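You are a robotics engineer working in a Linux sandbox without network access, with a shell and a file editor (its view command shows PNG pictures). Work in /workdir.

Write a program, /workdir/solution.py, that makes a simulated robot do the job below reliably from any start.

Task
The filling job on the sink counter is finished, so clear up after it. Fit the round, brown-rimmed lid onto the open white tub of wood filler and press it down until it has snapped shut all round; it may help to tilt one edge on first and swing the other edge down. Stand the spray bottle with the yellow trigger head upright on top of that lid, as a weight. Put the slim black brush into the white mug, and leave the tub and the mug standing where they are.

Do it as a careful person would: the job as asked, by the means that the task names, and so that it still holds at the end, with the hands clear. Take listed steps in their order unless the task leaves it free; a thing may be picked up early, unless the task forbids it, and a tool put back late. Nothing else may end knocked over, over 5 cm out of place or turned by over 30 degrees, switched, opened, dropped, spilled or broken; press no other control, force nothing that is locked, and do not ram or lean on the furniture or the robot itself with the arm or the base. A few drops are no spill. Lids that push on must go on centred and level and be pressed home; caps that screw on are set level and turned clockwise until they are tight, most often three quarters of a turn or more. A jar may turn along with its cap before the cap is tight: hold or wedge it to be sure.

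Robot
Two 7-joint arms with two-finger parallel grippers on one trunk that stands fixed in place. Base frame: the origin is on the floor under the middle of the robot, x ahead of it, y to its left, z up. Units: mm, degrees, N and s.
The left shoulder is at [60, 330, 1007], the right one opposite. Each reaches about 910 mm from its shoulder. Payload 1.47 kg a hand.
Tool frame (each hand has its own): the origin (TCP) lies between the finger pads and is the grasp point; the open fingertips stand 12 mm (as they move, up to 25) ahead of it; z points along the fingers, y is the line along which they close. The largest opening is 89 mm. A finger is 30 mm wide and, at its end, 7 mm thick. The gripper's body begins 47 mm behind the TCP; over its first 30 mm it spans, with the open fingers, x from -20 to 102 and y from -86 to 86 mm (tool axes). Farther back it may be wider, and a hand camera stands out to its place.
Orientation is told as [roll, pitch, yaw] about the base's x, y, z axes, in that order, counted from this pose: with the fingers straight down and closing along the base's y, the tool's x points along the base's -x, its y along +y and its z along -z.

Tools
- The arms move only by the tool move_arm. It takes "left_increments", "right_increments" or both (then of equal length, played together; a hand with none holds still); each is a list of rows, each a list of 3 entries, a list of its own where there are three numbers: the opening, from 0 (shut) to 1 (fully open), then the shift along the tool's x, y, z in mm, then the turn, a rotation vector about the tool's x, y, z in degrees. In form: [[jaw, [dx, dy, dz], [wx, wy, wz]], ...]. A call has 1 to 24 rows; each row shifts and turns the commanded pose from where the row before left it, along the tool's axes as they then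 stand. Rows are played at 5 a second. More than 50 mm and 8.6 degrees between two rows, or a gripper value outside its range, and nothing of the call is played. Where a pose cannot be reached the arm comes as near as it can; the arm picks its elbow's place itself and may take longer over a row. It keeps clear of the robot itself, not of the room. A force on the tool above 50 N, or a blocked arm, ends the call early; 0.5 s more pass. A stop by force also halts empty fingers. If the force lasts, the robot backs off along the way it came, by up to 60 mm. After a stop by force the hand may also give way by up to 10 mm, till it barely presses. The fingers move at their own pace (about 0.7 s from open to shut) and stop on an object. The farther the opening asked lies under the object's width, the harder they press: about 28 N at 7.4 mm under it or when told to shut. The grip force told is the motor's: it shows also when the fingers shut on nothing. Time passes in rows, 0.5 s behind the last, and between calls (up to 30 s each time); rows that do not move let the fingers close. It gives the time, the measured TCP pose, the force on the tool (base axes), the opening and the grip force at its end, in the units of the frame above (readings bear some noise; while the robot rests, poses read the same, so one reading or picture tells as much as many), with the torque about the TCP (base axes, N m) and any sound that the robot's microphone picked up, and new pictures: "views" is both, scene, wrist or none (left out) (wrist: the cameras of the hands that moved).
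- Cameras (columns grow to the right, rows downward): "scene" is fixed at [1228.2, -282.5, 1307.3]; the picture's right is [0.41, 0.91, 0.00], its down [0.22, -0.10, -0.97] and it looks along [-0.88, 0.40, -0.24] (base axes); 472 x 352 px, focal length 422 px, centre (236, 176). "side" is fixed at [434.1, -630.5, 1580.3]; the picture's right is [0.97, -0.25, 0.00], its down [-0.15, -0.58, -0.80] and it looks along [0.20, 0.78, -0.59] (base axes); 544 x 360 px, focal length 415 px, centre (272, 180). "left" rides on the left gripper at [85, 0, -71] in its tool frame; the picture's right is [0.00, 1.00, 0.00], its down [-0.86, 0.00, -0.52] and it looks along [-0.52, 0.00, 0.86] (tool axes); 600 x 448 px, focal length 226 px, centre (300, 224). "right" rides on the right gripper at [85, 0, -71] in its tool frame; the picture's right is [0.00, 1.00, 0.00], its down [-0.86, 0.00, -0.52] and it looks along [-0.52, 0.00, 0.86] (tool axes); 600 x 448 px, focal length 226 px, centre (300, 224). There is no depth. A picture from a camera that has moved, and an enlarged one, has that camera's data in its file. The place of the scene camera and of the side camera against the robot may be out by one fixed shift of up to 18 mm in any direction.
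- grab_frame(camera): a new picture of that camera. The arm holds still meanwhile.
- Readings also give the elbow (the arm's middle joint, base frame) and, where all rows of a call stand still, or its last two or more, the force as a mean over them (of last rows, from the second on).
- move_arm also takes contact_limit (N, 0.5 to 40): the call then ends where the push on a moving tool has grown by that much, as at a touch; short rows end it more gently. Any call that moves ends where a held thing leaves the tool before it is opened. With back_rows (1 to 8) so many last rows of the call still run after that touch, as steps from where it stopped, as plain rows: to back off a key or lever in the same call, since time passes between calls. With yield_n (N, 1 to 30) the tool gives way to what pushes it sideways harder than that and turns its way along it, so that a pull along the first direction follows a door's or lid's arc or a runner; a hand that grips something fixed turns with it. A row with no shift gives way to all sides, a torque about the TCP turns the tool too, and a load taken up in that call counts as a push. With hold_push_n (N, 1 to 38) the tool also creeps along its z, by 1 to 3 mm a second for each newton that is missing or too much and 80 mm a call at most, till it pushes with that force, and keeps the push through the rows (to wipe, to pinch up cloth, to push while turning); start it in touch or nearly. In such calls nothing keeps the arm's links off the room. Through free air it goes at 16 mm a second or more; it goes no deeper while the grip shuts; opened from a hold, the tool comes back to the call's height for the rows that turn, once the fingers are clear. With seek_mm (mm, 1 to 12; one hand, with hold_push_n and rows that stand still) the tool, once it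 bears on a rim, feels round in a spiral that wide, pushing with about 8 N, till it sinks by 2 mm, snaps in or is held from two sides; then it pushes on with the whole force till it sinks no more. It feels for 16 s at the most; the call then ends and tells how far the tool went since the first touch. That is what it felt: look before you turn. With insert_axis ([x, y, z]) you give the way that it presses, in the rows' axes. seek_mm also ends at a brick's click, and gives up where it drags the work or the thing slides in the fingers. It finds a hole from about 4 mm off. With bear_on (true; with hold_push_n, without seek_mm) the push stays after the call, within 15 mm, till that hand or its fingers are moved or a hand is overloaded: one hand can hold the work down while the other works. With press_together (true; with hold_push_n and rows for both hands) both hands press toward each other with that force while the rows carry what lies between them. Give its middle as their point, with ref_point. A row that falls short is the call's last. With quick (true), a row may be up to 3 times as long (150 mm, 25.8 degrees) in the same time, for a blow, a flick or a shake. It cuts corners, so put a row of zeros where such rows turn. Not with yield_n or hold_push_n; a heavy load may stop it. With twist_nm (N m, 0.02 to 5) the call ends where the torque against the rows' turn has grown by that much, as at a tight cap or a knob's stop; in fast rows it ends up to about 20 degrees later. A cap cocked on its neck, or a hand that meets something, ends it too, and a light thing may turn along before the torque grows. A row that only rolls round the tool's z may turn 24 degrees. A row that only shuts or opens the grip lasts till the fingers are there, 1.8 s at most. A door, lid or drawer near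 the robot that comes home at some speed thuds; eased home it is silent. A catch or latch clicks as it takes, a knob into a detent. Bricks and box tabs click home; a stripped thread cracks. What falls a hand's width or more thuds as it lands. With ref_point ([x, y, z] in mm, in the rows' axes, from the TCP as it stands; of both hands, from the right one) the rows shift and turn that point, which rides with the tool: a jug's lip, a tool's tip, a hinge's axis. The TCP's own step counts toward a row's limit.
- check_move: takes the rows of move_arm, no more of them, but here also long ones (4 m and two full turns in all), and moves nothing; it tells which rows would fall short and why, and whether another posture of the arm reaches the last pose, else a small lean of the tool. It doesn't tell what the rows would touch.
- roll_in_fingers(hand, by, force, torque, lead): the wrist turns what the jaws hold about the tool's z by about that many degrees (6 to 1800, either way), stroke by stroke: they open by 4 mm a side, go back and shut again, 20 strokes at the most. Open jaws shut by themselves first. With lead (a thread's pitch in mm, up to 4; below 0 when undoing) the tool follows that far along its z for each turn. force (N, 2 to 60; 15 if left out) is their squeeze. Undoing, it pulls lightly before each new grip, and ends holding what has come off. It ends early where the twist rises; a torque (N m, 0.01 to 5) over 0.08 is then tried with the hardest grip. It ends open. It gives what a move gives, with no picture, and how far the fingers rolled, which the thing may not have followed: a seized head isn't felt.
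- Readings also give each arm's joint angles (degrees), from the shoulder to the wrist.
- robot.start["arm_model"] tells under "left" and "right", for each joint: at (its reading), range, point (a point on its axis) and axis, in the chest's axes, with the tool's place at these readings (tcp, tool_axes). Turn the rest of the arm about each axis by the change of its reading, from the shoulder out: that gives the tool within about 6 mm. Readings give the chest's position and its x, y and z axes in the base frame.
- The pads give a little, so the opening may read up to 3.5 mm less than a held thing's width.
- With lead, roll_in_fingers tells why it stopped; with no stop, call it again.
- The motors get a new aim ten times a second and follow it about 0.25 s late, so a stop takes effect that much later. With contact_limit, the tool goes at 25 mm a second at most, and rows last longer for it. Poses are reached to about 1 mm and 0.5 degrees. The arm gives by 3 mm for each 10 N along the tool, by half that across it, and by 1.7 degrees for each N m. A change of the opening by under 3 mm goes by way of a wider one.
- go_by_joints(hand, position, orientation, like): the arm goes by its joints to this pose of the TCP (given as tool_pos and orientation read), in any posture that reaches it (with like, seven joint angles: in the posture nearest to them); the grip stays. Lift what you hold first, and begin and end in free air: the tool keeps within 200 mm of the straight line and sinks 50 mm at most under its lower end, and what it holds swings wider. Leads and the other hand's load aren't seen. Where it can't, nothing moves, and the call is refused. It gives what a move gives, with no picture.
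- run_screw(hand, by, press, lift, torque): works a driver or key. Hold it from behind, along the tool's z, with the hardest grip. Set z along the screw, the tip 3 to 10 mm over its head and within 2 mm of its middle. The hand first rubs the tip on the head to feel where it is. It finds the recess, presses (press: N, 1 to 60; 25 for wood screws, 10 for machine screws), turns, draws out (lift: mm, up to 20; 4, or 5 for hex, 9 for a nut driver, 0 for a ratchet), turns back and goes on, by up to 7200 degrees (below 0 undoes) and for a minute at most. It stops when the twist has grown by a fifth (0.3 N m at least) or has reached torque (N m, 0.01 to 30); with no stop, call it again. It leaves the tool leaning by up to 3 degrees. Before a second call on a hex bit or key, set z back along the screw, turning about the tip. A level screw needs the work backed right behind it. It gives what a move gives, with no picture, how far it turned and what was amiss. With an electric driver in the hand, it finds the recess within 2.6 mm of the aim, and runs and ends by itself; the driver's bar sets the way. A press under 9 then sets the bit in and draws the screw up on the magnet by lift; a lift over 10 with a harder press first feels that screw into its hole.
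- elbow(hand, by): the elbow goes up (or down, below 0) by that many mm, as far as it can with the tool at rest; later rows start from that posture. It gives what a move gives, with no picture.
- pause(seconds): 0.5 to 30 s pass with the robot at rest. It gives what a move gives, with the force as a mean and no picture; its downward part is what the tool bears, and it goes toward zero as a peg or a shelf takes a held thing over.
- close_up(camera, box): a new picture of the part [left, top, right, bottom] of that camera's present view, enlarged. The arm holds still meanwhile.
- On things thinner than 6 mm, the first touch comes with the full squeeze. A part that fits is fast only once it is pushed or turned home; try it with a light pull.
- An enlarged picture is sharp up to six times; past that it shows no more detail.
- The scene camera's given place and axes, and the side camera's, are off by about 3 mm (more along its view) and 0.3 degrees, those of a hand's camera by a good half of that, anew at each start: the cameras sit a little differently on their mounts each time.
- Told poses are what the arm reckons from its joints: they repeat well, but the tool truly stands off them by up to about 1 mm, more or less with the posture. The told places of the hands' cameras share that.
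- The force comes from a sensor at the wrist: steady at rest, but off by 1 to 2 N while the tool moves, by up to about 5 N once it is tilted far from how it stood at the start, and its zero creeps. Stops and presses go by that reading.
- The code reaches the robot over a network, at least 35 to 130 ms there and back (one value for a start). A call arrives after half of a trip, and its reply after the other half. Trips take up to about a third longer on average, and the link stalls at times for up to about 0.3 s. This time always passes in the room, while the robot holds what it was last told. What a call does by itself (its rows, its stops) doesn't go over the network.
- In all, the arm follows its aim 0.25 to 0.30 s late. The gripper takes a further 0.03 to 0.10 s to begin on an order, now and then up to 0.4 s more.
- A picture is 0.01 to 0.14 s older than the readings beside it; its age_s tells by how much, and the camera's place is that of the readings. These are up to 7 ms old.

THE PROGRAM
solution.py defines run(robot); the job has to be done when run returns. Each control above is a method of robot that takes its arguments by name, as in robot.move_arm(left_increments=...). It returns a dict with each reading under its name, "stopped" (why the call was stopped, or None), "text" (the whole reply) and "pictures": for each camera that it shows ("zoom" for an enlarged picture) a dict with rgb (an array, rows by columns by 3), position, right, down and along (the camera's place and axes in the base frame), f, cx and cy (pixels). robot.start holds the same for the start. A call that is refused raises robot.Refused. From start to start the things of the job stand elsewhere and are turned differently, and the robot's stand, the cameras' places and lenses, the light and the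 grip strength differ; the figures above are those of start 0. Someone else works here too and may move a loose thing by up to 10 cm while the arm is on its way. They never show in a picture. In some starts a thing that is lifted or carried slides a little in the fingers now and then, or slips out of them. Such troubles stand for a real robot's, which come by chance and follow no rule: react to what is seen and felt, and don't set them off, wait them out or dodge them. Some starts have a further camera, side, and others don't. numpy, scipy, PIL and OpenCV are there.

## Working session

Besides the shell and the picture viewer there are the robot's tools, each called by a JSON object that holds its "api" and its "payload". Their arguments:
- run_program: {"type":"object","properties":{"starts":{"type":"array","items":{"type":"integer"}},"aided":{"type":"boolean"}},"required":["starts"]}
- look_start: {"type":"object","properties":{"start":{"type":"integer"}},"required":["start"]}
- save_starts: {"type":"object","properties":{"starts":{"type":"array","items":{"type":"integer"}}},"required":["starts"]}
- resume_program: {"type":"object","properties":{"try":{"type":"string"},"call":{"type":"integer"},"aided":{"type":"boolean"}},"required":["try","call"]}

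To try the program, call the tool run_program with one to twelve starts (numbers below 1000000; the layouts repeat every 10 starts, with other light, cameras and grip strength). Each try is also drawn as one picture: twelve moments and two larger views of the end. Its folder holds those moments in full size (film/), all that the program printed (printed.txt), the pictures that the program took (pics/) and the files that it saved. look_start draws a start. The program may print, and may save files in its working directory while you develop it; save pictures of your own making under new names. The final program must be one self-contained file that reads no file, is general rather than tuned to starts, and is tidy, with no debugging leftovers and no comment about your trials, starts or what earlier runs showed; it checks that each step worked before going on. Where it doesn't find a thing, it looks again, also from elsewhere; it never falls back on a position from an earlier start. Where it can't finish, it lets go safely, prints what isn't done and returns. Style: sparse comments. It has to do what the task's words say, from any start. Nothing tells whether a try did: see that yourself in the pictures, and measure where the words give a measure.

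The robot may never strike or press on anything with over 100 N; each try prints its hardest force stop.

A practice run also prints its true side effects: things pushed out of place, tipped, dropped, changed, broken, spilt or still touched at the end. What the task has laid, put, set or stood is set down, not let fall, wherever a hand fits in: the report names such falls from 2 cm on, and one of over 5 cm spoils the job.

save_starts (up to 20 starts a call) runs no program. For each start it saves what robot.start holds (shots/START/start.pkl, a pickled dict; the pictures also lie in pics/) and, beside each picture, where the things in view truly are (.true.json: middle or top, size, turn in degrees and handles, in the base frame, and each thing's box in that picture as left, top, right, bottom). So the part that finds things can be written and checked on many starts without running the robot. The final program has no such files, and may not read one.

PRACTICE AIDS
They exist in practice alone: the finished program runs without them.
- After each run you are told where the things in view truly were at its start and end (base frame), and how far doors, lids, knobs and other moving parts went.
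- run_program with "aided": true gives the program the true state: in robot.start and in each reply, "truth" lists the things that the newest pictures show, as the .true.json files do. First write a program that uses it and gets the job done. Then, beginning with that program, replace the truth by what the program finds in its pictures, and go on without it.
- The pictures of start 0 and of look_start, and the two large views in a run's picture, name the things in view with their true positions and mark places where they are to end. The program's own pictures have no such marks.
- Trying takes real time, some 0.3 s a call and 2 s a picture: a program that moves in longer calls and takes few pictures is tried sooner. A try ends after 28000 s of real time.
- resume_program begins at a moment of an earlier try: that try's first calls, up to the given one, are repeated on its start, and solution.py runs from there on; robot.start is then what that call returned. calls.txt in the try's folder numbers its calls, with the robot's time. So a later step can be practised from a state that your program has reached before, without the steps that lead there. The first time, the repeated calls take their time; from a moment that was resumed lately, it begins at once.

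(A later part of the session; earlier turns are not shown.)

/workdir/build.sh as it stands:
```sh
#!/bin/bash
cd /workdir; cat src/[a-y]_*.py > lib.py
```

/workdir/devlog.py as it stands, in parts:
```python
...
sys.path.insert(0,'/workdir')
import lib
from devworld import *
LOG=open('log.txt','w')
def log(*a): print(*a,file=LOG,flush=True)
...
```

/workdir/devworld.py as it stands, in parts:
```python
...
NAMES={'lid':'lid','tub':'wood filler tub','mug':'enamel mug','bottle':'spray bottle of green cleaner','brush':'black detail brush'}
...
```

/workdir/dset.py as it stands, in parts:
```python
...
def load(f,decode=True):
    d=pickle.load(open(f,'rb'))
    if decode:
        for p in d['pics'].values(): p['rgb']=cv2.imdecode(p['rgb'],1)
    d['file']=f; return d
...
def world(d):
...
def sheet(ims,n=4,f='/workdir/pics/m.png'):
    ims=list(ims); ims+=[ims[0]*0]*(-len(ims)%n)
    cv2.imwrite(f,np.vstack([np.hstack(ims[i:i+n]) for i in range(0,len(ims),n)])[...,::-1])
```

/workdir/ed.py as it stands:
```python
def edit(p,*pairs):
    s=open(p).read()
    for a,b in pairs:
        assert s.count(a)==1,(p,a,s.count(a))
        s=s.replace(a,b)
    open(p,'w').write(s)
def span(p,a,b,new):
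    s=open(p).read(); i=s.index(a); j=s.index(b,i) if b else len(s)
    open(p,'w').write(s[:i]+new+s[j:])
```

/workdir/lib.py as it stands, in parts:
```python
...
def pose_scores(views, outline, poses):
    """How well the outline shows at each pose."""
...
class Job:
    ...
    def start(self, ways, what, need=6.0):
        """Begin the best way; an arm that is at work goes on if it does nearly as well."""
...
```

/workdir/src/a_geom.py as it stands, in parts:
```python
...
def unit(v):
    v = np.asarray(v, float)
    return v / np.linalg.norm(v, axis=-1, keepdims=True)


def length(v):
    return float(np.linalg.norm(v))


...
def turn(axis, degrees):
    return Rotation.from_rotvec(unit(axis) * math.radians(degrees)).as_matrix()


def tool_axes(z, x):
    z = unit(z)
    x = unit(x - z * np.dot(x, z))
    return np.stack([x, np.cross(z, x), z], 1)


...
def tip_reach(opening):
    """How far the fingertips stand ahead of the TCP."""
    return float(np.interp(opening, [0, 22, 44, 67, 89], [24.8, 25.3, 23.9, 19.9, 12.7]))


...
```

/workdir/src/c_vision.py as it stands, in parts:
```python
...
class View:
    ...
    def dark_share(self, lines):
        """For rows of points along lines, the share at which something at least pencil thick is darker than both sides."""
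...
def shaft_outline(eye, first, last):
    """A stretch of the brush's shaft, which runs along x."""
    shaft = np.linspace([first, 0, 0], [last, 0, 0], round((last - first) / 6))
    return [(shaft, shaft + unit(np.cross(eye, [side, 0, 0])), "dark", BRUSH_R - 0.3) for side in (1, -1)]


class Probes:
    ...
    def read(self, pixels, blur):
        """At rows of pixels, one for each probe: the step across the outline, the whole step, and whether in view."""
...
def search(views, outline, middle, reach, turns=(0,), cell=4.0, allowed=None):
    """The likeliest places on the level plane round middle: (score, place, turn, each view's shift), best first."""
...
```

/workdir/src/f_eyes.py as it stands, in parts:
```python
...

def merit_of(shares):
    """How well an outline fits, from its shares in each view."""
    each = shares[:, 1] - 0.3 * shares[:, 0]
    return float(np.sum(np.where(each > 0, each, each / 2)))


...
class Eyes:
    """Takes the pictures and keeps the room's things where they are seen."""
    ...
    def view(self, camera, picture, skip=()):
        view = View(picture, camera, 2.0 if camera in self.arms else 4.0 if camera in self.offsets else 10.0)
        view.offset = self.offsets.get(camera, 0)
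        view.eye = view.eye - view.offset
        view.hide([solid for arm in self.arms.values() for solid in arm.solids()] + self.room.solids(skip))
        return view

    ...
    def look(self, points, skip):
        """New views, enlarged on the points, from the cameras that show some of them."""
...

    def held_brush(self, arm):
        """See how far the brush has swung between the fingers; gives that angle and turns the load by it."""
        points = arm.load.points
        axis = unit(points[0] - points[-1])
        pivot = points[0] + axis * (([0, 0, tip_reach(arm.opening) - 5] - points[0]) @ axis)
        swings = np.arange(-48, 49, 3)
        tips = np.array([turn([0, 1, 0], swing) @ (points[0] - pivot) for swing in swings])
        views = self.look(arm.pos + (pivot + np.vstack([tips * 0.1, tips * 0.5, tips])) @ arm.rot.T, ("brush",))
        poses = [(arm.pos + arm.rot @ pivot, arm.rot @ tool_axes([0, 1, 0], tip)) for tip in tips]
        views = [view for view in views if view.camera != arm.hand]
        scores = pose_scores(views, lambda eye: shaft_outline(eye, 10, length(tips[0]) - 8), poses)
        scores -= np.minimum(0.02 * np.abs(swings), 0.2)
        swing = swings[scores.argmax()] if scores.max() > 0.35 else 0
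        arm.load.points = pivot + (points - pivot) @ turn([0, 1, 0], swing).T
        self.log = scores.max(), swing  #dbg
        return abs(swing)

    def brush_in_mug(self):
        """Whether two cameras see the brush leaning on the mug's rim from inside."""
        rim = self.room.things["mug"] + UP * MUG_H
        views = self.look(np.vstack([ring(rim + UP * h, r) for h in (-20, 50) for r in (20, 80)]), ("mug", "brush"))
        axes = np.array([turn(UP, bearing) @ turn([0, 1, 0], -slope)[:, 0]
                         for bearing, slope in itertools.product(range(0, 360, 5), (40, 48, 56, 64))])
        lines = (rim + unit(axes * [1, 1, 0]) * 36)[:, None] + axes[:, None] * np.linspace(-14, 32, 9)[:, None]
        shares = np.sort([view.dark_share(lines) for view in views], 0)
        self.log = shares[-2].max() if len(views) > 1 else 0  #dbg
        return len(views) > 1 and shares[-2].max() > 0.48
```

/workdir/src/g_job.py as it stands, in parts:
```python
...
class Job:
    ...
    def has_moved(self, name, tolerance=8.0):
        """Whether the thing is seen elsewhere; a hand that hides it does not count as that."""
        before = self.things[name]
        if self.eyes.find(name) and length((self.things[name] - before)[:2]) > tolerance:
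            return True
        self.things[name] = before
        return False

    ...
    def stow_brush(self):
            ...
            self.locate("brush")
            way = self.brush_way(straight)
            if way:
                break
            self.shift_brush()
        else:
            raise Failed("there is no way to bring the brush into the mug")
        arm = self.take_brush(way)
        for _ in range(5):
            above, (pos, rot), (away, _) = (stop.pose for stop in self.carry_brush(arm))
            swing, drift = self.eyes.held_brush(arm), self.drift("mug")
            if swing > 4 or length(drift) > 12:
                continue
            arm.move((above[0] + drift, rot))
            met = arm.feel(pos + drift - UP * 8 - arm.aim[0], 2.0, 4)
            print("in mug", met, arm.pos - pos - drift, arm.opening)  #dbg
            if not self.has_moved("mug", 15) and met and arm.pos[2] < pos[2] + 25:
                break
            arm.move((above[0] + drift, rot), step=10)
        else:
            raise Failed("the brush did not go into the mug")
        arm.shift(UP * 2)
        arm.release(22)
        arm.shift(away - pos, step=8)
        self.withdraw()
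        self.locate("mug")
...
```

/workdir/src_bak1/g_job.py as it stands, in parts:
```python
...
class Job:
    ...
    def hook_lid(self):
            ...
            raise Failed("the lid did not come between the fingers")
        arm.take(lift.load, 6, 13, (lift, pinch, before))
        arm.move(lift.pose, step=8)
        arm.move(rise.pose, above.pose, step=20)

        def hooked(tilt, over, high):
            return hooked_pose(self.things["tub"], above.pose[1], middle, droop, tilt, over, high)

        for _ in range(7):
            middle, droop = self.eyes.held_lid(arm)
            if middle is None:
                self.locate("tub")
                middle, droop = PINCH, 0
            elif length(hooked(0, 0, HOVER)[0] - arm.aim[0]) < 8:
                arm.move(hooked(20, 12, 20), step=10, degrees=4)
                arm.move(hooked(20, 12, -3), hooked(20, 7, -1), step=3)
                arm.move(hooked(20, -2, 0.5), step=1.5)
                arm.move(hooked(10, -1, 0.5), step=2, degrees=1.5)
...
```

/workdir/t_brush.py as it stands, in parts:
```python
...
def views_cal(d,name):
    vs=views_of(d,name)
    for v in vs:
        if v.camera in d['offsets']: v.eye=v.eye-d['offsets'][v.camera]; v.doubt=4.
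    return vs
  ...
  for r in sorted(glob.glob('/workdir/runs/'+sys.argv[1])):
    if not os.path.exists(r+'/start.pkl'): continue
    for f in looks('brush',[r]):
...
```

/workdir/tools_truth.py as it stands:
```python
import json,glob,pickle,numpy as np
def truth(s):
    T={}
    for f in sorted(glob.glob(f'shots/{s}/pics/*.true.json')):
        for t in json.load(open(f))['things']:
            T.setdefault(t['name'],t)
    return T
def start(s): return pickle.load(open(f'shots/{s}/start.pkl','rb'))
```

```bash
cd /workdir && cat sl.py; python sl.py 051_start56 124 && cp pics/m.png pics/m1.png; python sl.py 051_start66 133 135 137; tail -12 runs/051_start56/log.txt | cut -c1-200;  tail -22 runs/051_start66/log.txt | cut -c1-200
```

```text
import sys
from dset import *
run=glob.glob('/workdir/runs/'+sys.argv[1])[0]; ims=[]
for n in sys.argv[2:]:
    d=load(run+'/look_%03d.pkl'%int(n))
    print(n,{k:(t['centre'],t['tilt']) for k,t in d['truth'].items() if k in NAMES.values()},{h:(a['pos'],a['opening']) for h,a in d['arms'].items()})
    for c in ('scene','side','right','left'):
        im=cv2.resize(d['pics'][c]['rgb'],(400,300),interpolation=cv2.INTER_AREA) if c in d['pics'] else np.zeros((300,400,3),np.uint8)
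        cv2.putText(im,n+' '+c,(3,14),0,.5,(255,255,0)); ims.append(im)
sheet(ims,4)
124 {'wood filler tub': ([653.0, -138.0, 990.0], 0), 'spray bottle of green cleaner': ([638.0, 111.0, 1064.0], 0), 'lid': ([653.0, -138.0, 1033.0], 0), 'black detail brush': ([868.0, -49.0, 1118.0], 109), 'enamel mug': ([775.0, -27.0, 985.0], 0)} {'right': (array([ 806.9,  -48. , 1159.4]), 9.2), 'left': (array([ 309.7,  241.1, 1358.8]), 88.8)}
133 {'wood filler tub': ([651.0, -133.0, 990.0], 0), 'spray bottle of green cleaner': ([652.0, 112.0, 1064.0], 0), 'lid': ([651.0, -133.0, 1033.0], 0), 'black detail brush': ([820.0, -38.0, 1121.0], 79), 'enamel mug': ([771.0, -32.0, 985.0], 0)} {'right': (array([ 801.4,  -43.9, 1160.3]), 9.2), 'left': (array([ 310.9,  243.6, 1358.2]), 88.8)}
135 {'wood filler tub': ([651.0, -133.0, 990.0], 0), 'spray bottle of green cleaner': ([652.0, 112.0, 1064.0], 0), 'lid': ([651.0, -133.0, 1033.0], 0), 'black detail brush': ([798.0, -57.0, 1128.0], 57), 'enamel mug': ([771.0, -32.0, 985.0], 0)} {'right': (array([ 801. ,  -74.7, 1165.6]), 9.2), 'left': (array([ 310.9,  243.6, 1358.2]), 88.8)}
137 {'wood filler tub': ([651.0, -133.0, 990.0], 0), 'spray bottle of green cleaner': ([652.0, 112.0, 1064.0], 0), 'lid': ([651.0, -133.0, 1033.0], 0), 'black detail brush': ([804.0, -19.0, 1122.0], 64), 'enamel mug': ([771.0, -32.0, 985.0], 0)} {'right': (array([ 800.9,  -28.4, 1163.5]), 9.2), 'left': (array([ 310.9,  243.6, 1358.2]), 88.8)}
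  2062s #1845 L212 brush 380 [ 555.  -317.1  949.4] moved 258 merit 0.86 sc76/100 ri37/100 le66/100 si14/78 err [-281.3 -270.2   -0.6] BAD yaw 53 tilt 72 10.4s
  2062s #1849 L213 brush 16 [ 558.2 -308.9  949.4] moved 9 merit 0.08 sc46/100 ri16/100 le33/100 si13/78 err [-278.2 -262.1   -0.6] yaw 61 tilt 72 0.2s
  2081s #1856 L214 brush 16 [ 567.5 -301.7  949.4] moved 18 merit 0.19 sc58/100 ri19/100 le31/100 si12/85 err [-268.9 -254.9   -0.6] yaw 60 tilt 72 0.4s
  2081s #1860 L215 brush 380 [ 546.9 -317.5  949.4] moved 258 merit 0.71 sc78/100 ri12/100 le66/100 si12/75 err [-289.5 -270.7   -0.6] BAD yaw 54 tilt 72 10.9s
  2081s #1864 L216 brush 16 [ 557.2 -310.   949.4] moved 13 merit 0.07 sc49/100 ri16/100 le33/100 si8/80 err [-279.2 -263.2   -0.6] yaw 59 tilt 72 0.5s
>> 2096s #1865 the brush is nowhere to be seen
  2096s #1869 L217 tub 16 [ 658.  -140.7  944.7] moved 0 merit 0.82 sc62/70 ri29/38 le38/44 si10/48 err [ 5.  -2.7 -0.3] 0.2s
  2096s #1873 L218 mug 16 [783.6 -43.4 944.7] moved 0 merit 1.51 sc0/0 ri77/84 le70/80 si80/93 err [ 4.5 -1.9 -0.3] 0.2s
  2096s #1877 L219 bottle 16 [642.4 110.9 944.7] moved 0 merit 1.54 sc79/100 ri64/100 le51/100 si77/100 err [ 4.4 -0.1 -0.3] 0.2s
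>> 2096s #1877 Done: shutting the tub.
>> 2096s #1877 Not done: standing the bottle on the lid.
>> 2096s #1877 Not done: putting the brush into the mug.
  1735s #1480 L125 tub 16 [ 651.8 -130.2  944.9] moved 2 merit 0.89 sc41/48 ri32/43 le38/48 si27/32 err [ 0.8  2.8 -0.1] 0.2s
  1735s #1484 L126 mug 16 [773.6 -43.8 944.9] moved 0 merit 1.91 sc73/85 ri60/76 le76/85 si84/100 err [-0.   3.  -0.1] 0.1s
  1735s #1488 L127 bottle 16 [652.7 114.8 944.9] moved 4 merit 1.76 sc87/100 ri55/100 le51/100 si100/100 err [ 0.7  2.8 -0.1] 0.3s
  1735s #1492 L128 mug 16 [773.8 -44.2 944.9] moved 0 merit 1.96 sc73/85 ri59/76 le79/88 si88/100 err [ 0.2  2.6 -0.1] 0.1s
  1735s #1496 L129 brush 16 [578.5  -9.3 949.6] moved 1 merit 1.73 sc29/43 ri97/100 le78/100 si68/90 err [ 2.1  3.6 -0.4] yaw 0 0.4s
  1755s #1504 L130 brush 16 [578.4  -7.8 949.6] moved 1 merit 1.78 sc36/43 ri84/92 le79/100 si75/92 err [ 2.   5.1 -0.4] yaw 0 0.4s
  1758s #1509 L131 brush 16 [578.2  -7.7 949.6] moved 0 merit 1.58 sc31/43 ri82/87 le70/90 si60/70 err [ 1.9  5.2 -0.4] yaw 0 0.4s
  1763s #1516 L132 brush 16 [578.4  -7.9 949.6] moved 0 merit 1.21 sc26/43 ri70/80 le60/78 si42/60 err [ 2.   5.  -0.4] yaw 0 0.4s
>> 1763s #1516 brush (1, 118, 0, 0, -1) right [ 0.5 -0.4  0.3]
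  1774s #1525 L133 held_brush 0.64 30 [-1.9 -5.8 -3.6]
  1774s #1528 L134 mug 16 [772.9 -42.8 944.9] moved 2 merit 1.44 sc65/85 le79/88 si80/97 err [-0.7  3.9 -0.1] 0.1s
  1779s #1533 L135 held_brush 0.61 -15 [ 2.3 -6.5  1.8]
  1779s #1537 L136 mug 16 [773.3 -43.3 944.9] moved 1 merit 1.42 sc69/85 ri5/10 le78/88 si66/76 err [-0.3  3.4 -0.1] 0.1s
  1784s #1542 L137 held_brush 1.00 3 [ 1.5 -6.7  1.2]
  1784s #1546 L138 mug 16 [773.  -42.9 944.9] moved 1 merit 1.50 sc69/85 ri0/14 le80/88 si84/98 err [-0.7  3.9 -0.1] 0.1s
>> 1793s #1549 in mug True [ 0.3 -1.1 -2.8] 9.2
  1793s #1553 L139 mug 16 [773.2 -44.8 944.9] moved 2 merit 1.11 sc55/68 ri12/20 le57/70 si50/58 err [-0.4  1.9 -0.1] 0.2s
  1805s #1564 L140 mug 16 [773.7 -44.1 944.9] moved 1 merit 1.84 sc69/85 ri60/76 le73/88 si84/100 err [ 0.1  2.7 -0.1] 0.1s
  1805s #1568 L141 brush_in_mug True 0.96
>> 1805s #1568 Done: shutting the tub.
>> 1805s #1568 Not done: standing the bottle on the lid.
>> 1805s #1568 Done: putting the brush into the mug.
```

View /workdir/pics/m1.png

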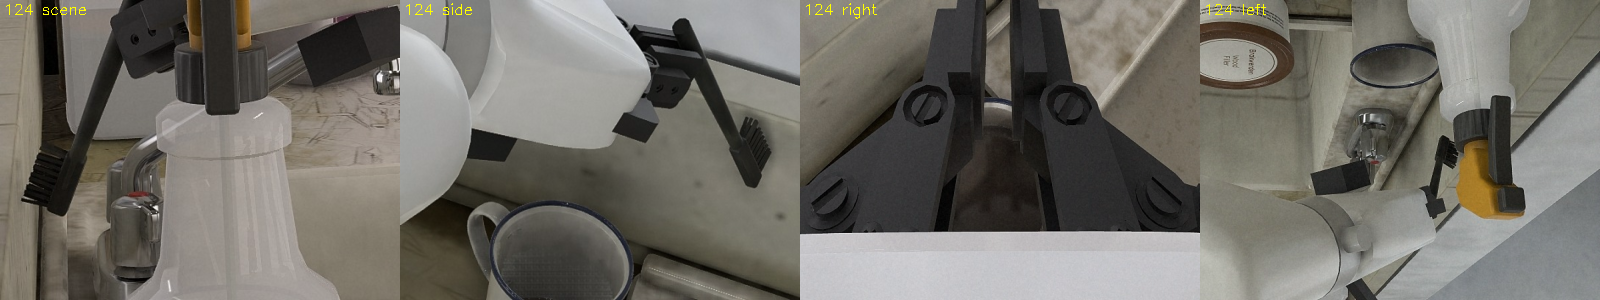

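View /workdir/pics/m.png

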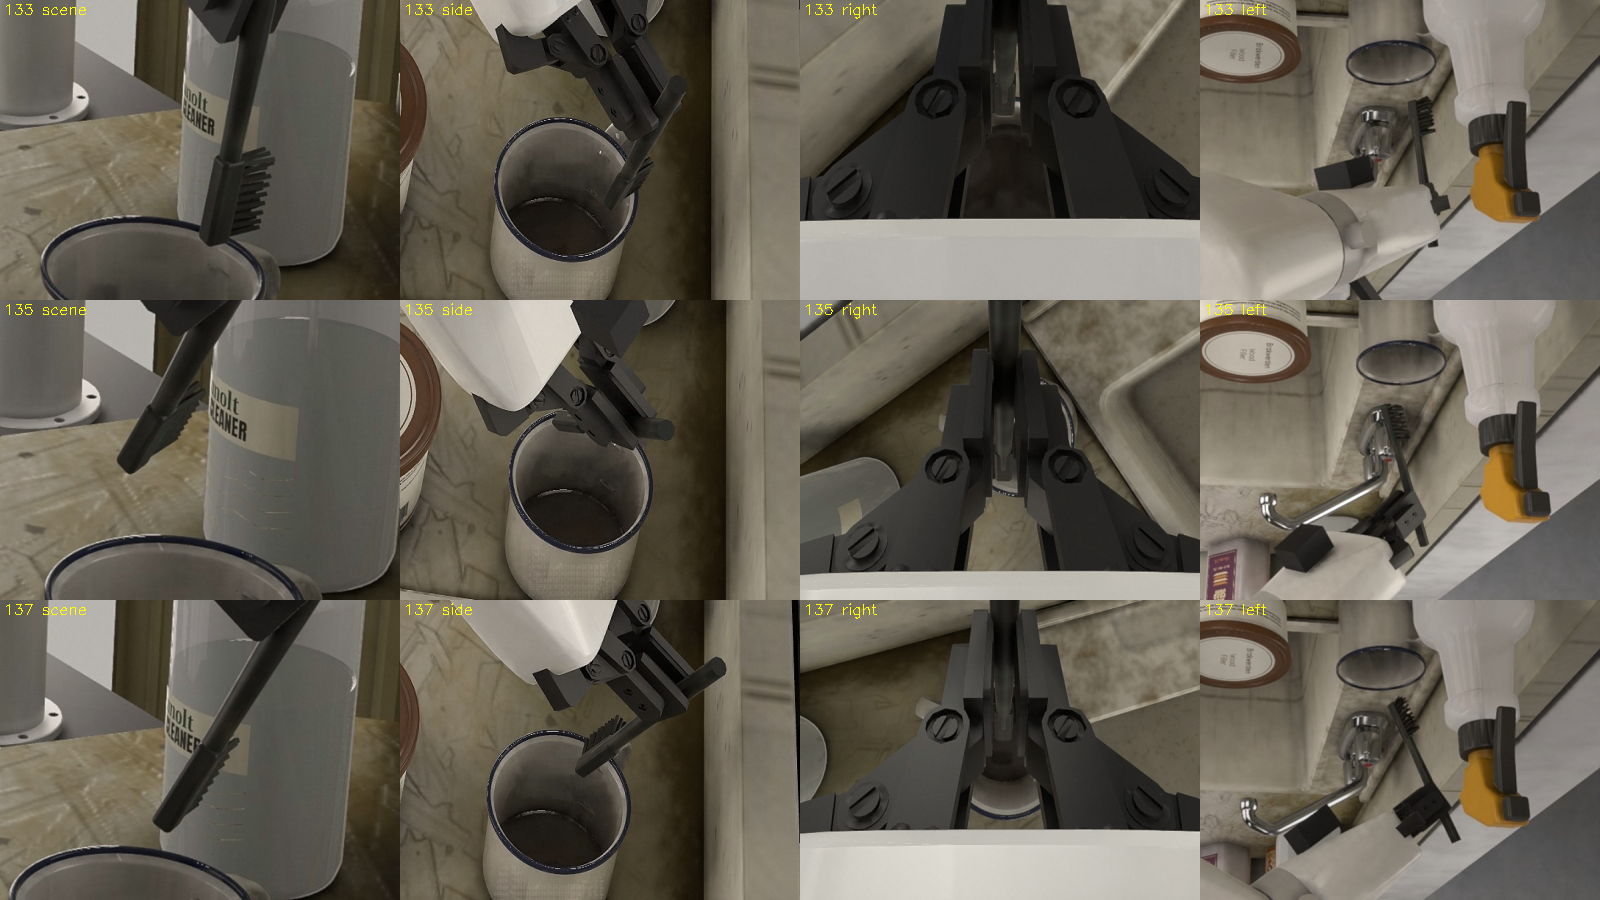

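```bash
cd /workdir && cat > t_swing.py <<'E'
from dset import *
import re,sys
from t_brush import views_cal
cases=[]
for r in sorted(glob.glob('/workdir/runs/*')):
    if not os.path.exists(r+'/log.txt') or not os.path.exists(r+'/start.pkl'): continue
    for l in open(r+'/log.txt'):
        m=re.search(r'L(\d+) held_brush',l)
        if m and os.path.exists(r+'/look_%03d.pkl'%int(m[1])): cases.append(r+'/look_%03d.pkl'%int(m[1]))
for f in cases:
    d=load(f); t=d['truth'].get(NAMES['brush'])
    if not t or 'offsets' not in d: continue
    room,arms=world(d); arm=[a for a in arms if a.load][0]
    points=arm.load.points; axis=unit(points[0]-points[-1])
    pivot=points[0]+axis*(([0,0,tip_reach(arm.opening)-5]-points[0])@axis)
    c=(t['centre']-arm.pos)@arm.rot-pivot; m=points[3]-pivot
    true=math.degrees(math.atan2(np.cross(m,c)[1],m[0]*c[0]+m[2]*c[2]))
    swings=np.arange(-102,103,3)
    tips=np.array([turn([0,1,0],s)@(points[0]-pivot) for s in swings])
    views=[v for v in views_cal(d,'brush') if v.camera!=arm.hand]
    poses=[(arm.pos+arm.rot@pivot,arm.rot@tool_axes([0,1,0],tip)) for tip in tips]
    A=np.array([pose_scores([v],lambda eye:shaft_outline(eye,10,length(tips[0])-8),poses) for v in views])
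    lines=arm.pos+(pivot+tips[:,None]*np.linspace(0.2,0.95,12)[:,None])@arm.rot.T
    B=np.array([v.dark_share(lines) for v in views])
    out=''
    for sub in ([i for i,v in enumerate(views)],[i for i,v in enumerate(views) if v.camera!='side']):
        for S in (A[sub].sum(0),B[sub].sum(0),A[sub].sum(0)+B[sub].sum(0)):
            k=S.argmax(); rival=S[np.abs(swings-swings[k])>15].max()
            out+=' %4d %.2f/%.2f%s'%(swings[k],S[k],rival,'*' if abs(swings[k]-true)>9 else ' ')
        out+=' |'
    print(f[14:-4].replace('/look_',' ').ljust(16),'%4.0f'%true,out)
E
OMP_NUM_THREADS=1 python t_swing.py
```

```text
025_start20 042     1     3 1.00/0.05     0 1.75/0.38     3 2.75/0.29  |    3 1.00/0.07     0 1.75/0.38     3 2.75/0.29  |
026_start21 054     8     6 0.62/0.05     6 1.30/0.24     6 1.92/0.21  |    6 0.35/0.18     6 0.75/0.10     6 1.10/0.20  |
026_start21 056     2     0 0.57/0.04     0 1.19/0.22     0 1.76/0.13  |    3 0.30/0.23     3 0.75/0.09     3 1.05/0.23  |
026_start22 033    13     9 0.88/0.06     6 1.41/0.88     9 2.16/0.84  |    9 0.49/0.17     3 1.15/0.79*    3 1.60/1.22* |
026_start22 035     3     3 0.98/0.06     0 1.58/0.37     0 2.52/0.27  |    3 0.56/0.05     0 1.17/0.17     0 1.70/0.12  |
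026_start24 039     6     3 1.23/0.80     3 1.92/1.36     3 3.14/2.15  |    3 1.18/0.78     3 1.92/1.36     3 3.10/2.13  |
026_start27 218     3     6 1.19/0.17     3 1.94/1.42     6 3.03/1.34  |    6 0.98/0.01     3 1.60/0.42     3 2.46/0.26  |
026_start27 220    -2    -3 1.12/0.08    -3 2.05/0.66    -3 3.17/0.60  |    0 0.93/0.03    -3 1.59/0.58    -3 2.51/0.50  |
026_start33 033    10     9 1.43/0.15     9 2.42/1.04     9 3.85/0.97  |    9 1.08/0.15     9 2.00/0.96     9 3.08/1.02  |
026_start33 035     2     0 1.51/0.17     0 2.47/0.96     0 3.97/0.89  |    0 1.15/0.17     0 1.92/0.88     0 3.06/0.92  |
026_start35 035    -4     0 1.68/0.11    -6 2.43/0.76     0 4.00/0.78  |    0 1.20/0.10    -6 1.93/0.70    -3 3.08/0.64  |
035_start10 043    -6     0 1.87/0.46     3 2.75/0.62     0 4.59/1.34  |    0 1.24/0.41     3 1.75/0.49     0 2.96/1.12  |
035_start21 039     5     6 1.55/0.00     6 2.67/0.51     6 4.22/0.31  |    6 1.08/0.10     6 1.80/0.45     6 2.88/0.30  |
035_start27 042    -9    -3 0.96/0.78    -3 2.06/1.49    -3 3.02/2.27  |  -21 0.52/0.49*   -9 1.35/0.80    -9 1.80/1.03  |
035_start36 040    -0     0 1.00/0.35     0 1.80/0.71     0 2.81/0.92  |   -3 0.43/0.37     0 0.89/0.71     0 1.30/1.07  |
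035_start4 036     -2     0 1.59/0.80    -3 2.34/1.29    -3 3.89/2.24  |    3 1.14/0.60    -9 1.76/1.58    -3 2.87/2.24  |
036_start41 041     1     0 1.19/0.32    -3 1.98/1.25    -3 3.11/1.60  |    0 1.06/0.32     3 1.88/0.65     3 2.93/0.89  |
036_start43 033     0     0 1.69/0.03     0 2.99/0.79     0 4.68/0.72  |    3 1.10/0.14     3 2.00/0.84     3 3.10/0.98  |
036_start44 037   -18   -15 1.09/0.57   -18 2.12/1.58   -18 3.16/2.26  |  -18 0.79/0.20   -18 1.62/0.58   -18 2.40/0.77  |
036_start44 039    -3     3 0.93/0.26     0 1.90/0.90     3 2.81/1.15  |    3 0.65/0.18    -3 1.08/0.51    -3 1.71/0.56  |
036_start45 035    -1     0 0.80/0.14     0 1.48/0.58     0 2.28/0.72  |    3 0.34/0.14    12 0.75/0.50*   12 1.05/0.81* |
036_start48 035    -3     3 0.85/0.63    -9 1.40/0.73    -3 2.21/1.37  |    0 0.29/0.24   -21 0.58/0.39*  -21 0.82/0.68* |
045_start56 104    -0     0 0.65/0.25    -3 1.40/0.61     0 2.01/0.95  |   -6 0.47/0.31   -12 0.87/0.79*   -6 1.33/0.89  |
045_start57 038    -2     0 0.93/0.36     0 2.00/1.13     0 2.93/1.48  |  -15 0.42/0.33*    0 1.00/0.90   -12 1.39/1.23* |
045_start58 047     2    -9 0.79/0.50*    0 1.72/0.88    -3 2.39/1.06  |   -9 0.21/0.16*   -3 0.75/0.26     0 0.96/0.56  |
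045_start59 092     5     3 1.53/0.20     3 2.45/0.77     3 3.98/0.96  |   -3 1.10/0.20     0 1.92/0.59     3 2.98/0.85  |
051_start105 125   -4     0 1.68/0.31    -3 2.34/0.97    -3 3.98/1.48  |    0 1.13/0.41    -3 1.65/0.97     0 2.76/1.11  |
051_start56 124    76    66 0.47/0.14*   66 1.26/0.58*   66 1.72/0.53* |   57 0.32/0.11*   63 0.83/0.35*   63 1.08/0.34* |
051_start59 132     1     3 0.95/0.36     3 1.67/0.19     3 2.61/0.44  |    0 0.51/0.28     3 0.99/0.08     3 1.50/0.34  |
051_start60 125     2     3 0.76/0.11    -3 1.02/0.32     3 1.74/0.42  |    3 0.62/0.09    -3 0.92/0.17     3 1.54/0.39  |
051_start61 127     1     0 0.59/0.48    -3 1.25/0.97    -3 1.82/1.48  |    0 0.59/0.48    -3 1.25/0.97    -3 1.82/1.48  |
051_start62 129    -1     3 0.87/0.56     0 1.82/0.99     0 2.67/1.42  |    3 0.87/0.47     0 1.82/0.99     0 2.67/1.17  |
051_start63 134    -2     0 1.52/0.28     0 1.82/0.57     0 3.34/0.78  |   -3 1.03/0.31    -3 1.50/0.40    -3 2.53/0.71  |
051_start64 130    -7   -99 0.64/0.62*  -81 1.00/1.00*  -81 1.62/1.56* |  -99 0.64/0.62*  -81 1.00/1.00*  -81 1.62/1.56* |
051_start65 129     2    -3 1.37/0.97    -6 1.85/1.31    -6 3.12/2.28  |   -3 1.14/0.89    -6 1.80/1.27    -6 2.91/2.28  |
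051_start66 133    22    30 0.81/0.44    18 1.30/0.79    18 1.96/1.29  |   24 0.67/0.02    18 1.26/0.72    18 1.75/1.17  |
051_start66 135   -10   -15 0.84/0.12   -12 1.55/0.78   -15 2.37/0.99  |  -15 0.83/0.12   -12 1.55/0.78   -15 2.36/0.99  |
051_start66 137     6     3 0.98/0.06     3 1.49/1.00     3 2.47/1.05  |    3 0.77/0.05     3 1.20/0.36     3 1.97/0.34  |
051_start67 123     0     0 0.96/0.07     0 1.92/0.42     0 2.88/0.49  |    0 0.51/0.08    -3 0.92/0.10     0 1.43/0.10  |
```

```bash
cd /workdir && python - <<'E'
from ed import *
span('src/f_eyes.py','    def held_brush(self, arm):','    def brush_in_mug(self):','''    def held_brush(self, arm):
        """See how far the brush has swung between the fingers; gives that angle and turns the load by it."""
        points = arm.load.points
        axis = unit(points[0] - points[-1])
        pivot = points[0] + axis * (([0, 0, tip_reach(arm.opening) - 5] - points[0]) @ axis)
        swings = np.array([swing for swing in range(-90, 91, 3) if swing == 0 or (turn([0, 1, 0], swing) @ axis)[2] > -0.35])
        tips = np.array([turn([0, 1, 0], swing) @ (points[0] - pivot) for swing in swings])
        lines = arm.pos + (pivot + tips[:, None] * np.linspace(0.2, 0.95, 12)[:, None]) @ arm.rot.T
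        views = [view for view in self.look(np.vstack(lines), ("brush",)) if view.camera != arm.hand]
        poses = [(arm.pos + arm.rot @ pivot, arm.rot @ tool_axes([0, 1, 0], tip)) for tip in tips]
        scores = pose_scores(views, lambda eye: shaft_outline(eye, 10, length(tips[0]) - 8), poses)
        scores += sum(view.dark_share(lines) for view in views) / 2 - np.minimum(0.02 * np.abs(swings), 0.15 + 0.003 * np.abs(swings))
        swing = swings[scores.argmax()] if scores.max() > 0.4 else 0
        arm.load.points = pivot + (points - pivot) @ turn([0, 1, 0], swing).T
        self.log = scores.max(), swing  #dbg
        return abs(swing)

''')
edit('src/g_job.py',('''        for _ in range(5):
            above, (pos, rot), (away, _)''','''        for _ in range(7):
            above, (pos, rot), (away, _)'''),
('''            if not self.has_moved("mug", 15) and met and arm.pos[2] < pos[2] + 25:
''','''            if met and arm.pos[2] < pos[2] + 10 and not self.has_moved("mug", 15) and self.eyes.held_brush(arm) < 25:
'''))
E
cat ed.py; ./build.sh
cat > t_swing2.py <<'E'
from dset import *
import re,sys,copy
cases=[]
for r in sorted(glob.glob('/workdir/runs/'+sys.argv[1])):
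    if not os.path.exists(r+'/log.txt') or not os.path.exists(r+'/start.pkl'): continue
    for l in open(r+'/log.txt'):
        m=re.search(r'L(\d+) held_brush',l)
        if m and os.path.exists(r+'/look_%03d.pkl'%int(m[1])): cases.append(r+'/look_%03d.pkl'%int(m[1]))
for f in cases:
    d=load(f); t=d['truth'].get(NAMES['brush'])
    if not t or 'offsets' not in d: continue
    out=''
    for drop in ((),('side',)):
      for fake in (0,-30,30):
        room,arms=world(d); arm=[a for a in arms if a.load][0]
        E=Eyes.__new__(Eyes); E.room=room; E.arms={a.hand:a for a in arms}; E.offsets=dict(d['offsets'])
        E.look=lambda points,skip:[E.view(c,p,skip) for c,p in d['pics'].items() if c not in drop]
        points=arm.load.points; axis=unit(points[0]-points[-1])
        pivot=points[0]+axis*(([0,0,tip_reach(arm.opening)-5]-points[0])@axis)
        c=(t['centre']-arm.pos)@arm.rot-pivot; m=points[3]-pivot
        true=math.degrees(math.atan2(np.cross(m,c)[1],m[0]*c[0]+m[2]*c[2]))
        arm.load.points=pivot+(points-pivot)@turn([0,1,0],-fake).T
        E.held_brush(arm); sc,sw=E.log
        out+=' %4d %.2f%s'%(sw-fake,sc,'*' if abs(sw-fake-true)>11 else ' ')
      out+=' |'
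    print(f[14:-4].replace('/look_',' ').ljust(16),'%4.0f'%true,out)
E
OMP_NUM_THREADS=1 python t_swing2.py '*'
```

```text
def edit(p,*pairs):
    s=open(p).read()
    for a,b in pairs:
        assert s.count(a)==1,(p,a,s.count(a))
        s=s.replace(a,b)
    open(p,'w').write(s)
def span(p,a,b,new):
    s=open(p).read(); i=s.index(a); j=s.index(b,i) if b else len(s)
    open(p,'w').write(s[:i]+new+s[j:])
025_start20 042     1     3 1.95     3 1.73     3 1.72  |    0 1.93     3 1.71     3 1.70  |
026_start21 054     8     6 1.36     6 1.15     6 1.15  |    6 0.78     9 0.67     9 0.59  |
026_start21 056     2     0 1.31     0 1.01     0 1.06  |    3 0.74     3 0.51     3 0.50  |
026_start22 033    13     9 1.49     9 1.52     9 1.52  |    6 1.03     9 0.90     9 0.92  |
026_start22 035     3     0 1.73     0 1.46     0 1.48  |    0 1.12     6 0.87     0 0.89  |
026_start24 039     6     3 2.40     3 2.14     3 2.16  |    0 2.20     3 1.96     3 1.97  |
026_start27 218     3     6 1.98     6 1.90     6 1.96  |    3 1.57     6 1.51     6 1.55  |
026_start27 220    -2    -3 2.05    -3 1.83    -3 1.89  |    0 1.66    -3 1.38    -3 1.47  |
026_start33 033    10     9 2.54     9 2.53     9 2.52  |    9 1.92     9 1.87     9 1.86  |
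026_start33 035     2     0 2.90     0 2.57     0 2.68  |    0 2.16     0 1.90     0 1.93  |
026_start35 035    -4     0 3.01     0 2.81     0 2.69  |    0 2.21     0 1.97    -3 1.91  |
035_start10 043    -6     0 3.38     3 3.12     3 3.19  |    0 2.23     0 1.97     3 2.04  |
035_start21 039     5     6 2.96     6 2.86     6 2.86  |    3 1.95     6 1.84     6 1.83  |
035_start27 042    -9    -3 1.80    -6 1.63    -6 1.47  |   -9 0.94   -21 0.93*  -18 0.88  |
035_start36 040    -0     0 2.01     0 1.71     0 1.73  |    0 0.85    30 0.67*   -3 0.58  |
035_start4 036     -2     0 2.92     0 2.72     0 2.64  |    0 2.17     3 1.95     0 1.91  |
036_start41 041     1     0 2.07     0 1.86     0 1.91  |    0 2.03     0 1.77     0 1.82  |
036_start43 033     0     0 3.18     0 2.94     0 2.97  |    0 2.07     0 1.84     0 1.86  |
036_start44 037   -18   -15 2.35   -15 2.26   -15 2.33  |  -18 1.70   -18 1.63   -18 1.72  |
036_start44 039    -3     3 2.11     6 1.97     6 1.91  |    0 1.33    -3 1.11    -3 1.11  |
036_start45 035    -1     0 1.71     0 1.45     0 1.46  |    0 0.79     3 0.56     0 0.55  |
036_start48 035    -3     0 1.50    -3 1.30    -3 1.27  |    0 0.44    30 0.25*  -30 0.38* |
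045_start56 104    -0     0 1.55     0 1.31     0 1.29  |    0 0.94     0 0.72    -6 0.74  |
045_start57 038    -2     0 1.93     0 1.70     0 1.63  |    0 0.83   -15 0.65*  -21 0.66* |
045_start58 047     2     0 1.51     3 1.24    -3 1.31  |    0 0.58    30 0.35*  -30 0.35* |
045_start59 092     5     0 2.86     3 2.58     0 2.63  |    0 2.16     3 1.89     0 1.94  |
051_start105 125   -4     0 2.85    -3 2.65     0 2.52  |    0 1.94     0 1.75     0 1.69  |
051_start56 124    76    66 0.68    66 0.77   -30 0.10* |    0 0.32*   60 0.42*  -30 0.18* |
051_start59 132     1     3 1.73     3 1.51     3 1.50  |    0 1.00     0 0.77     0 0.80  |
051_start60 125     2     0 1.48     0 1.19     0 1.30  |    0 1.12     6 0.83    -3 0.91  |
051_start61 127     1    -3 1.14    -3 0.95    -3 0.97  |   -3 1.14    -3 0.95    -3 0.97  |
051_start62 129    -1     0 1.75     0 1.47     3 1.54  |    0 1.75     0 1.47     3 1.54  |
051_start63 134    -2     0 2.75    -3 2.58    -3 2.39  |    0 1.95    -3 1.75    -3 1.60  |
051_start64 130    -7     0 1.01    30 1.04*  -33 0.86* |    0 1.01    30 1.04*  -33 0.86* |
051_start65 129     2     0 2.27     0 2.14    -3 1.92  |    0 2.00    -3 1.85    -3 1.68  |
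051_start66 133    22    30 1.13    30 1.35    24 1.04  |   24 0.97    30 1.13    24 0.89  |
051_start66 135   -10   -15 1.38   -12 1.26   -15 1.38  |  -15 1.38   -12 1.26   -15 1.38  |
051_start66 137     6     3 1.65     3 1.44     3 1.45  |    3 1.31     3 1.11     3 1.09  |
051_start67 123     0     0 2.02     0 1.83     0 1.76  |    0 1.07     0 0.86     0 0.82  |
```

```bash
cd /workdir && cat > sl2.py <<'E'
import sys
from dset import *
ims=[]
for a in sys.argv[1:]:
    r,n=a.split(':'); d=load(glob.glob('/workdir/runs/'+r)[0]+'/look_%03d.pkl'%int(n))
    for c in ('scene','side','right','left'):
        im=cv2.resize(d['pics'][c]['rgb'],(400,300),interpolation=cv2.INTER_AREA) if c in d['pics'] else np.zeros((300,400,3),np.uint8)
        cv2.putText(im,a+' '+c,(3,14),0,.5,(255,255,0)); ims.append(im)
sheet(ims,4)
E
python sl2.py 036_start48:35 045_start58:47 051_start64:130 035_start36:40; python - <<'E'
import glob,pickle
n=s=0
for f in glob.glob('/workdir/runs/*/look_001.pkl'):
    d=pickle.load(open(f,'rb')); n+=1; s+='side' in d['pics']
print(n,s)
E
```

```text
57 57
```

View /workdir/pics/m.png

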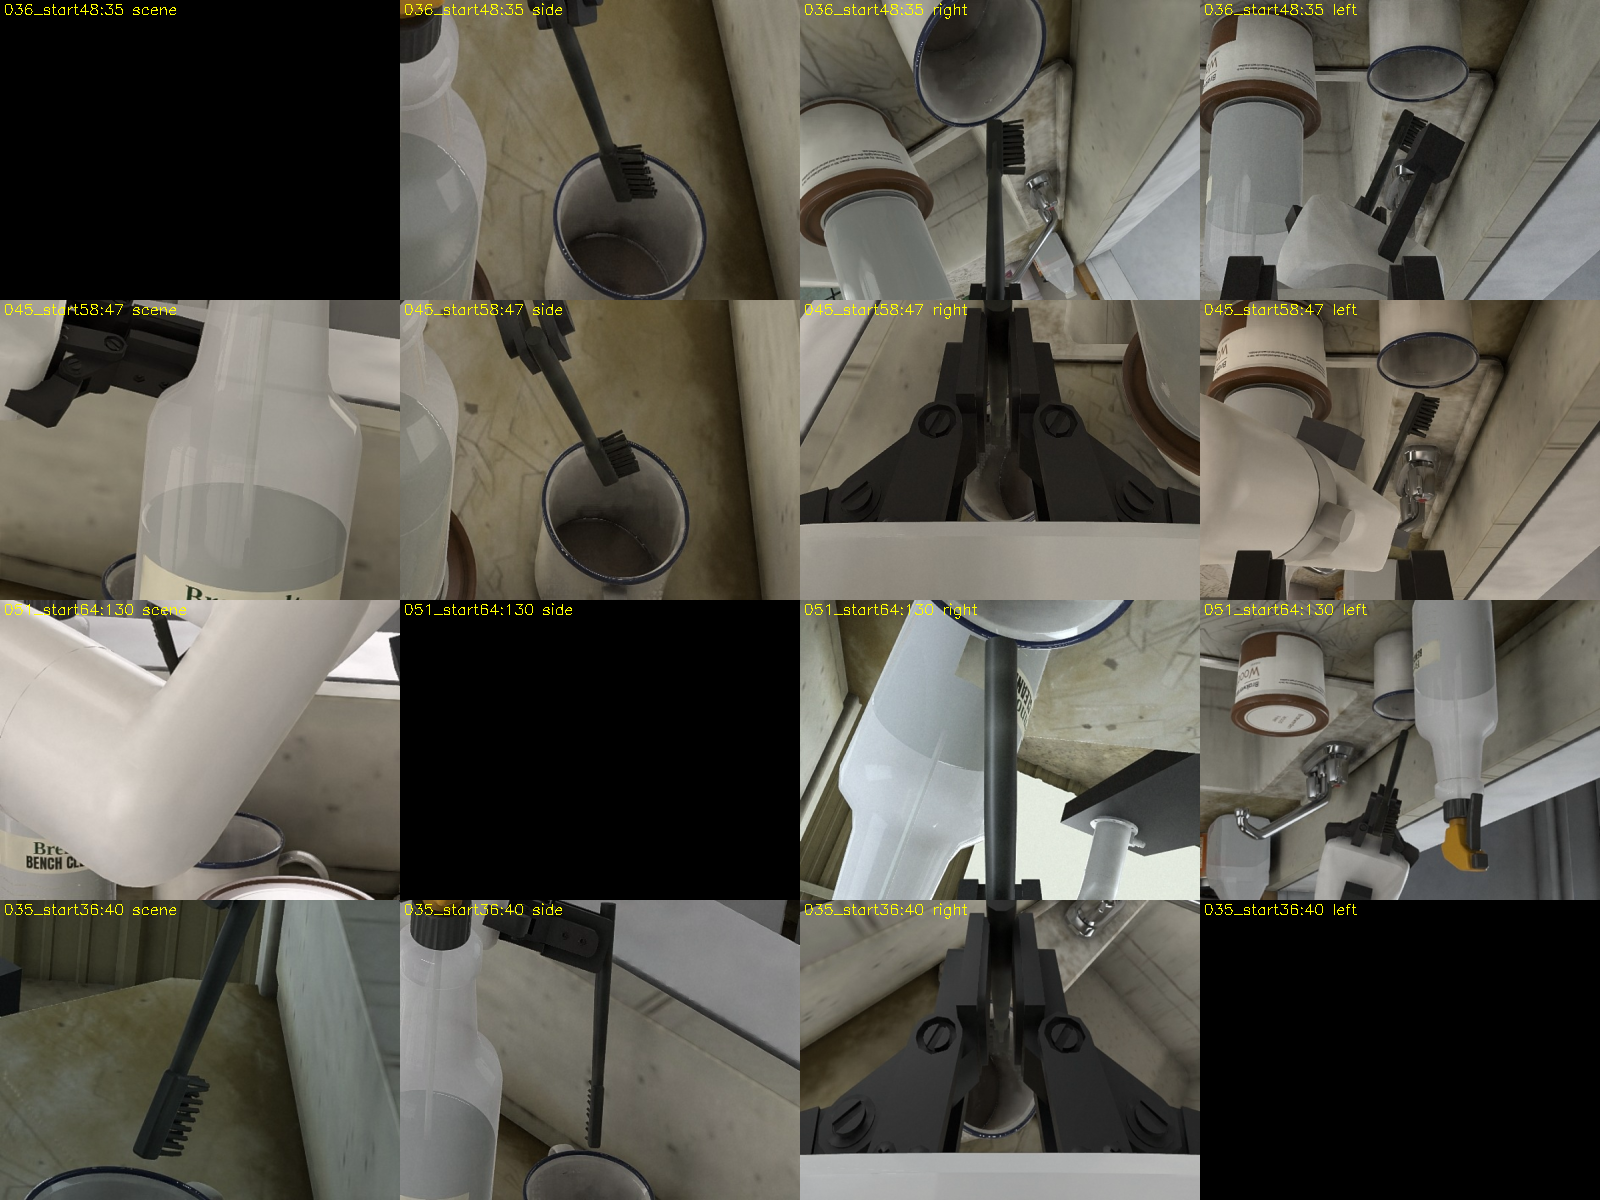

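```bash
cd /workdir && python - <<'E'
from ed import *
span('src/f_eyes.py','        lines = arm.pos + (pivot + tips','        swing = swings[scores','''        lines = arm.pos + (pivot + tips[:, None] * np.linspace(0.25, 1.25, 21)[:, None]) @ arm.rot.T
        views = self.look(np.vstack(lines[:, :17]), ("brush",))
        poses = [(arm.pos + arm.rot @ pivot, arm.rot @ tool_axes([0, 1, 0], tip)) for tip in tips]
        scores = pose_scores([view for view in views if view.camera != arm.hand],
                             lambda eye: shaft_outline(eye, 10, length(tips[0]) - 8), poses)
        for view in views:
            if view.camera != arm.hand or OWN:
                scores += view.dark_share(lines[:, :15]) / 2 + ENDW * (view.dark_share(lines[:, 11:15]) - view.dark_share(lines[:, 16:20]))
        scores -= np.minimum(0.02 * np.abs(swings), 0.15 + 0.003 * np.abs(swings))
''')
edit('src/f_eyes.py',('def merit_of','OWN, ENDW = 0, 0.4\n\n\ndef merit_of'))
s=open('t_swing2.py').read()
s=s.replace("for f in cases:","import lib\nlib.OWN,lib.ENDW=int(sys.argv[2]),float(sys.argv[3]); bad=[0,0]; errs=[]\nfor f in cases:").replace("        out+=' %4d","        bad[len(drop)]+=abs(sw-fake-true)>13; errs.append(abs(sw-fake-true))\n        out+=' %4d").replace("    print(f[14","    if '*' in out: print(f[14")+"print(sys.argv,bad,np.percentile(errs,[50,75,90]))\n"
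open('t_swing2.py','w').write(s)
E
./build.sh; export OMP_NUM_THREADS=1; (python t_swing2.py '*' 0 0.4 > o1.txt & python t_swing2.py '*' 1 0.4 > o2.txt; wait); cat o1.txt o2.txt; ls shots | wc -l; for d in shots/*; do ls $d/pics | grep -q side || echo noside $d; done
```

```text
035_start10 043    -6     0 4.48     3 4.22     6 4.21* |    0 3.04     3 2.77     3 2.76  |
035_start36 040    -0     0 2.72     0 2.41     0 2.46  |    0 1.17    30 1.11*   -3 1.01  |
036_start48 035    -3    -3 2.05    -6 1.87    -3 1.81  |    0 0.68    -6 0.45   -21 0.56* |
051_start56 124    76    66 0.82    66 0.93   -30 0.30* |   60 0.49*   60 0.57*  -30 0.37* |
051_start64 130    -7     0 1.33    -3 1.08   -78 1.20* |    0 1.33    -3 1.08   -78 1.20* |
051_start65 129     2     0 2.97    -9 3.11*   -6 2.72  |    0 2.70    -3 2.64    -6 2.51  |
['t_swing2.py', '*', '0', '0.4'] [np.int64(2), np.int64(6)] [2.  3.7 5.8]
035_start10 043    -6     0 4.56     3 4.29     6 4.26* |    0 3.11     3 2.84     3 2.77  |
035_start36 040    -0     0 2.75     3 2.43     0 2.46  |   30 1.38*   30 1.61*   33 1.27* |
051_start56 124    76    66 0.82    66 0.93     0 0.40* |    0 0.66*   60 0.57*    0 0.42* |
051_start61 127     1    15 1.98*   15 2.04*   15 1.98* |   15 1.98*   15 2.04*   15 1.98* |
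051_start65 129     2    -3 3.69    -9 3.86*   -6 3.56  |   -6 3.47    -9 3.30*   -6 3.35  |
['t_swing2.py', '*', '1', '0.4'] [np.int64(4), np.int64(9)] [2.1 3.8 8.1]
20
```

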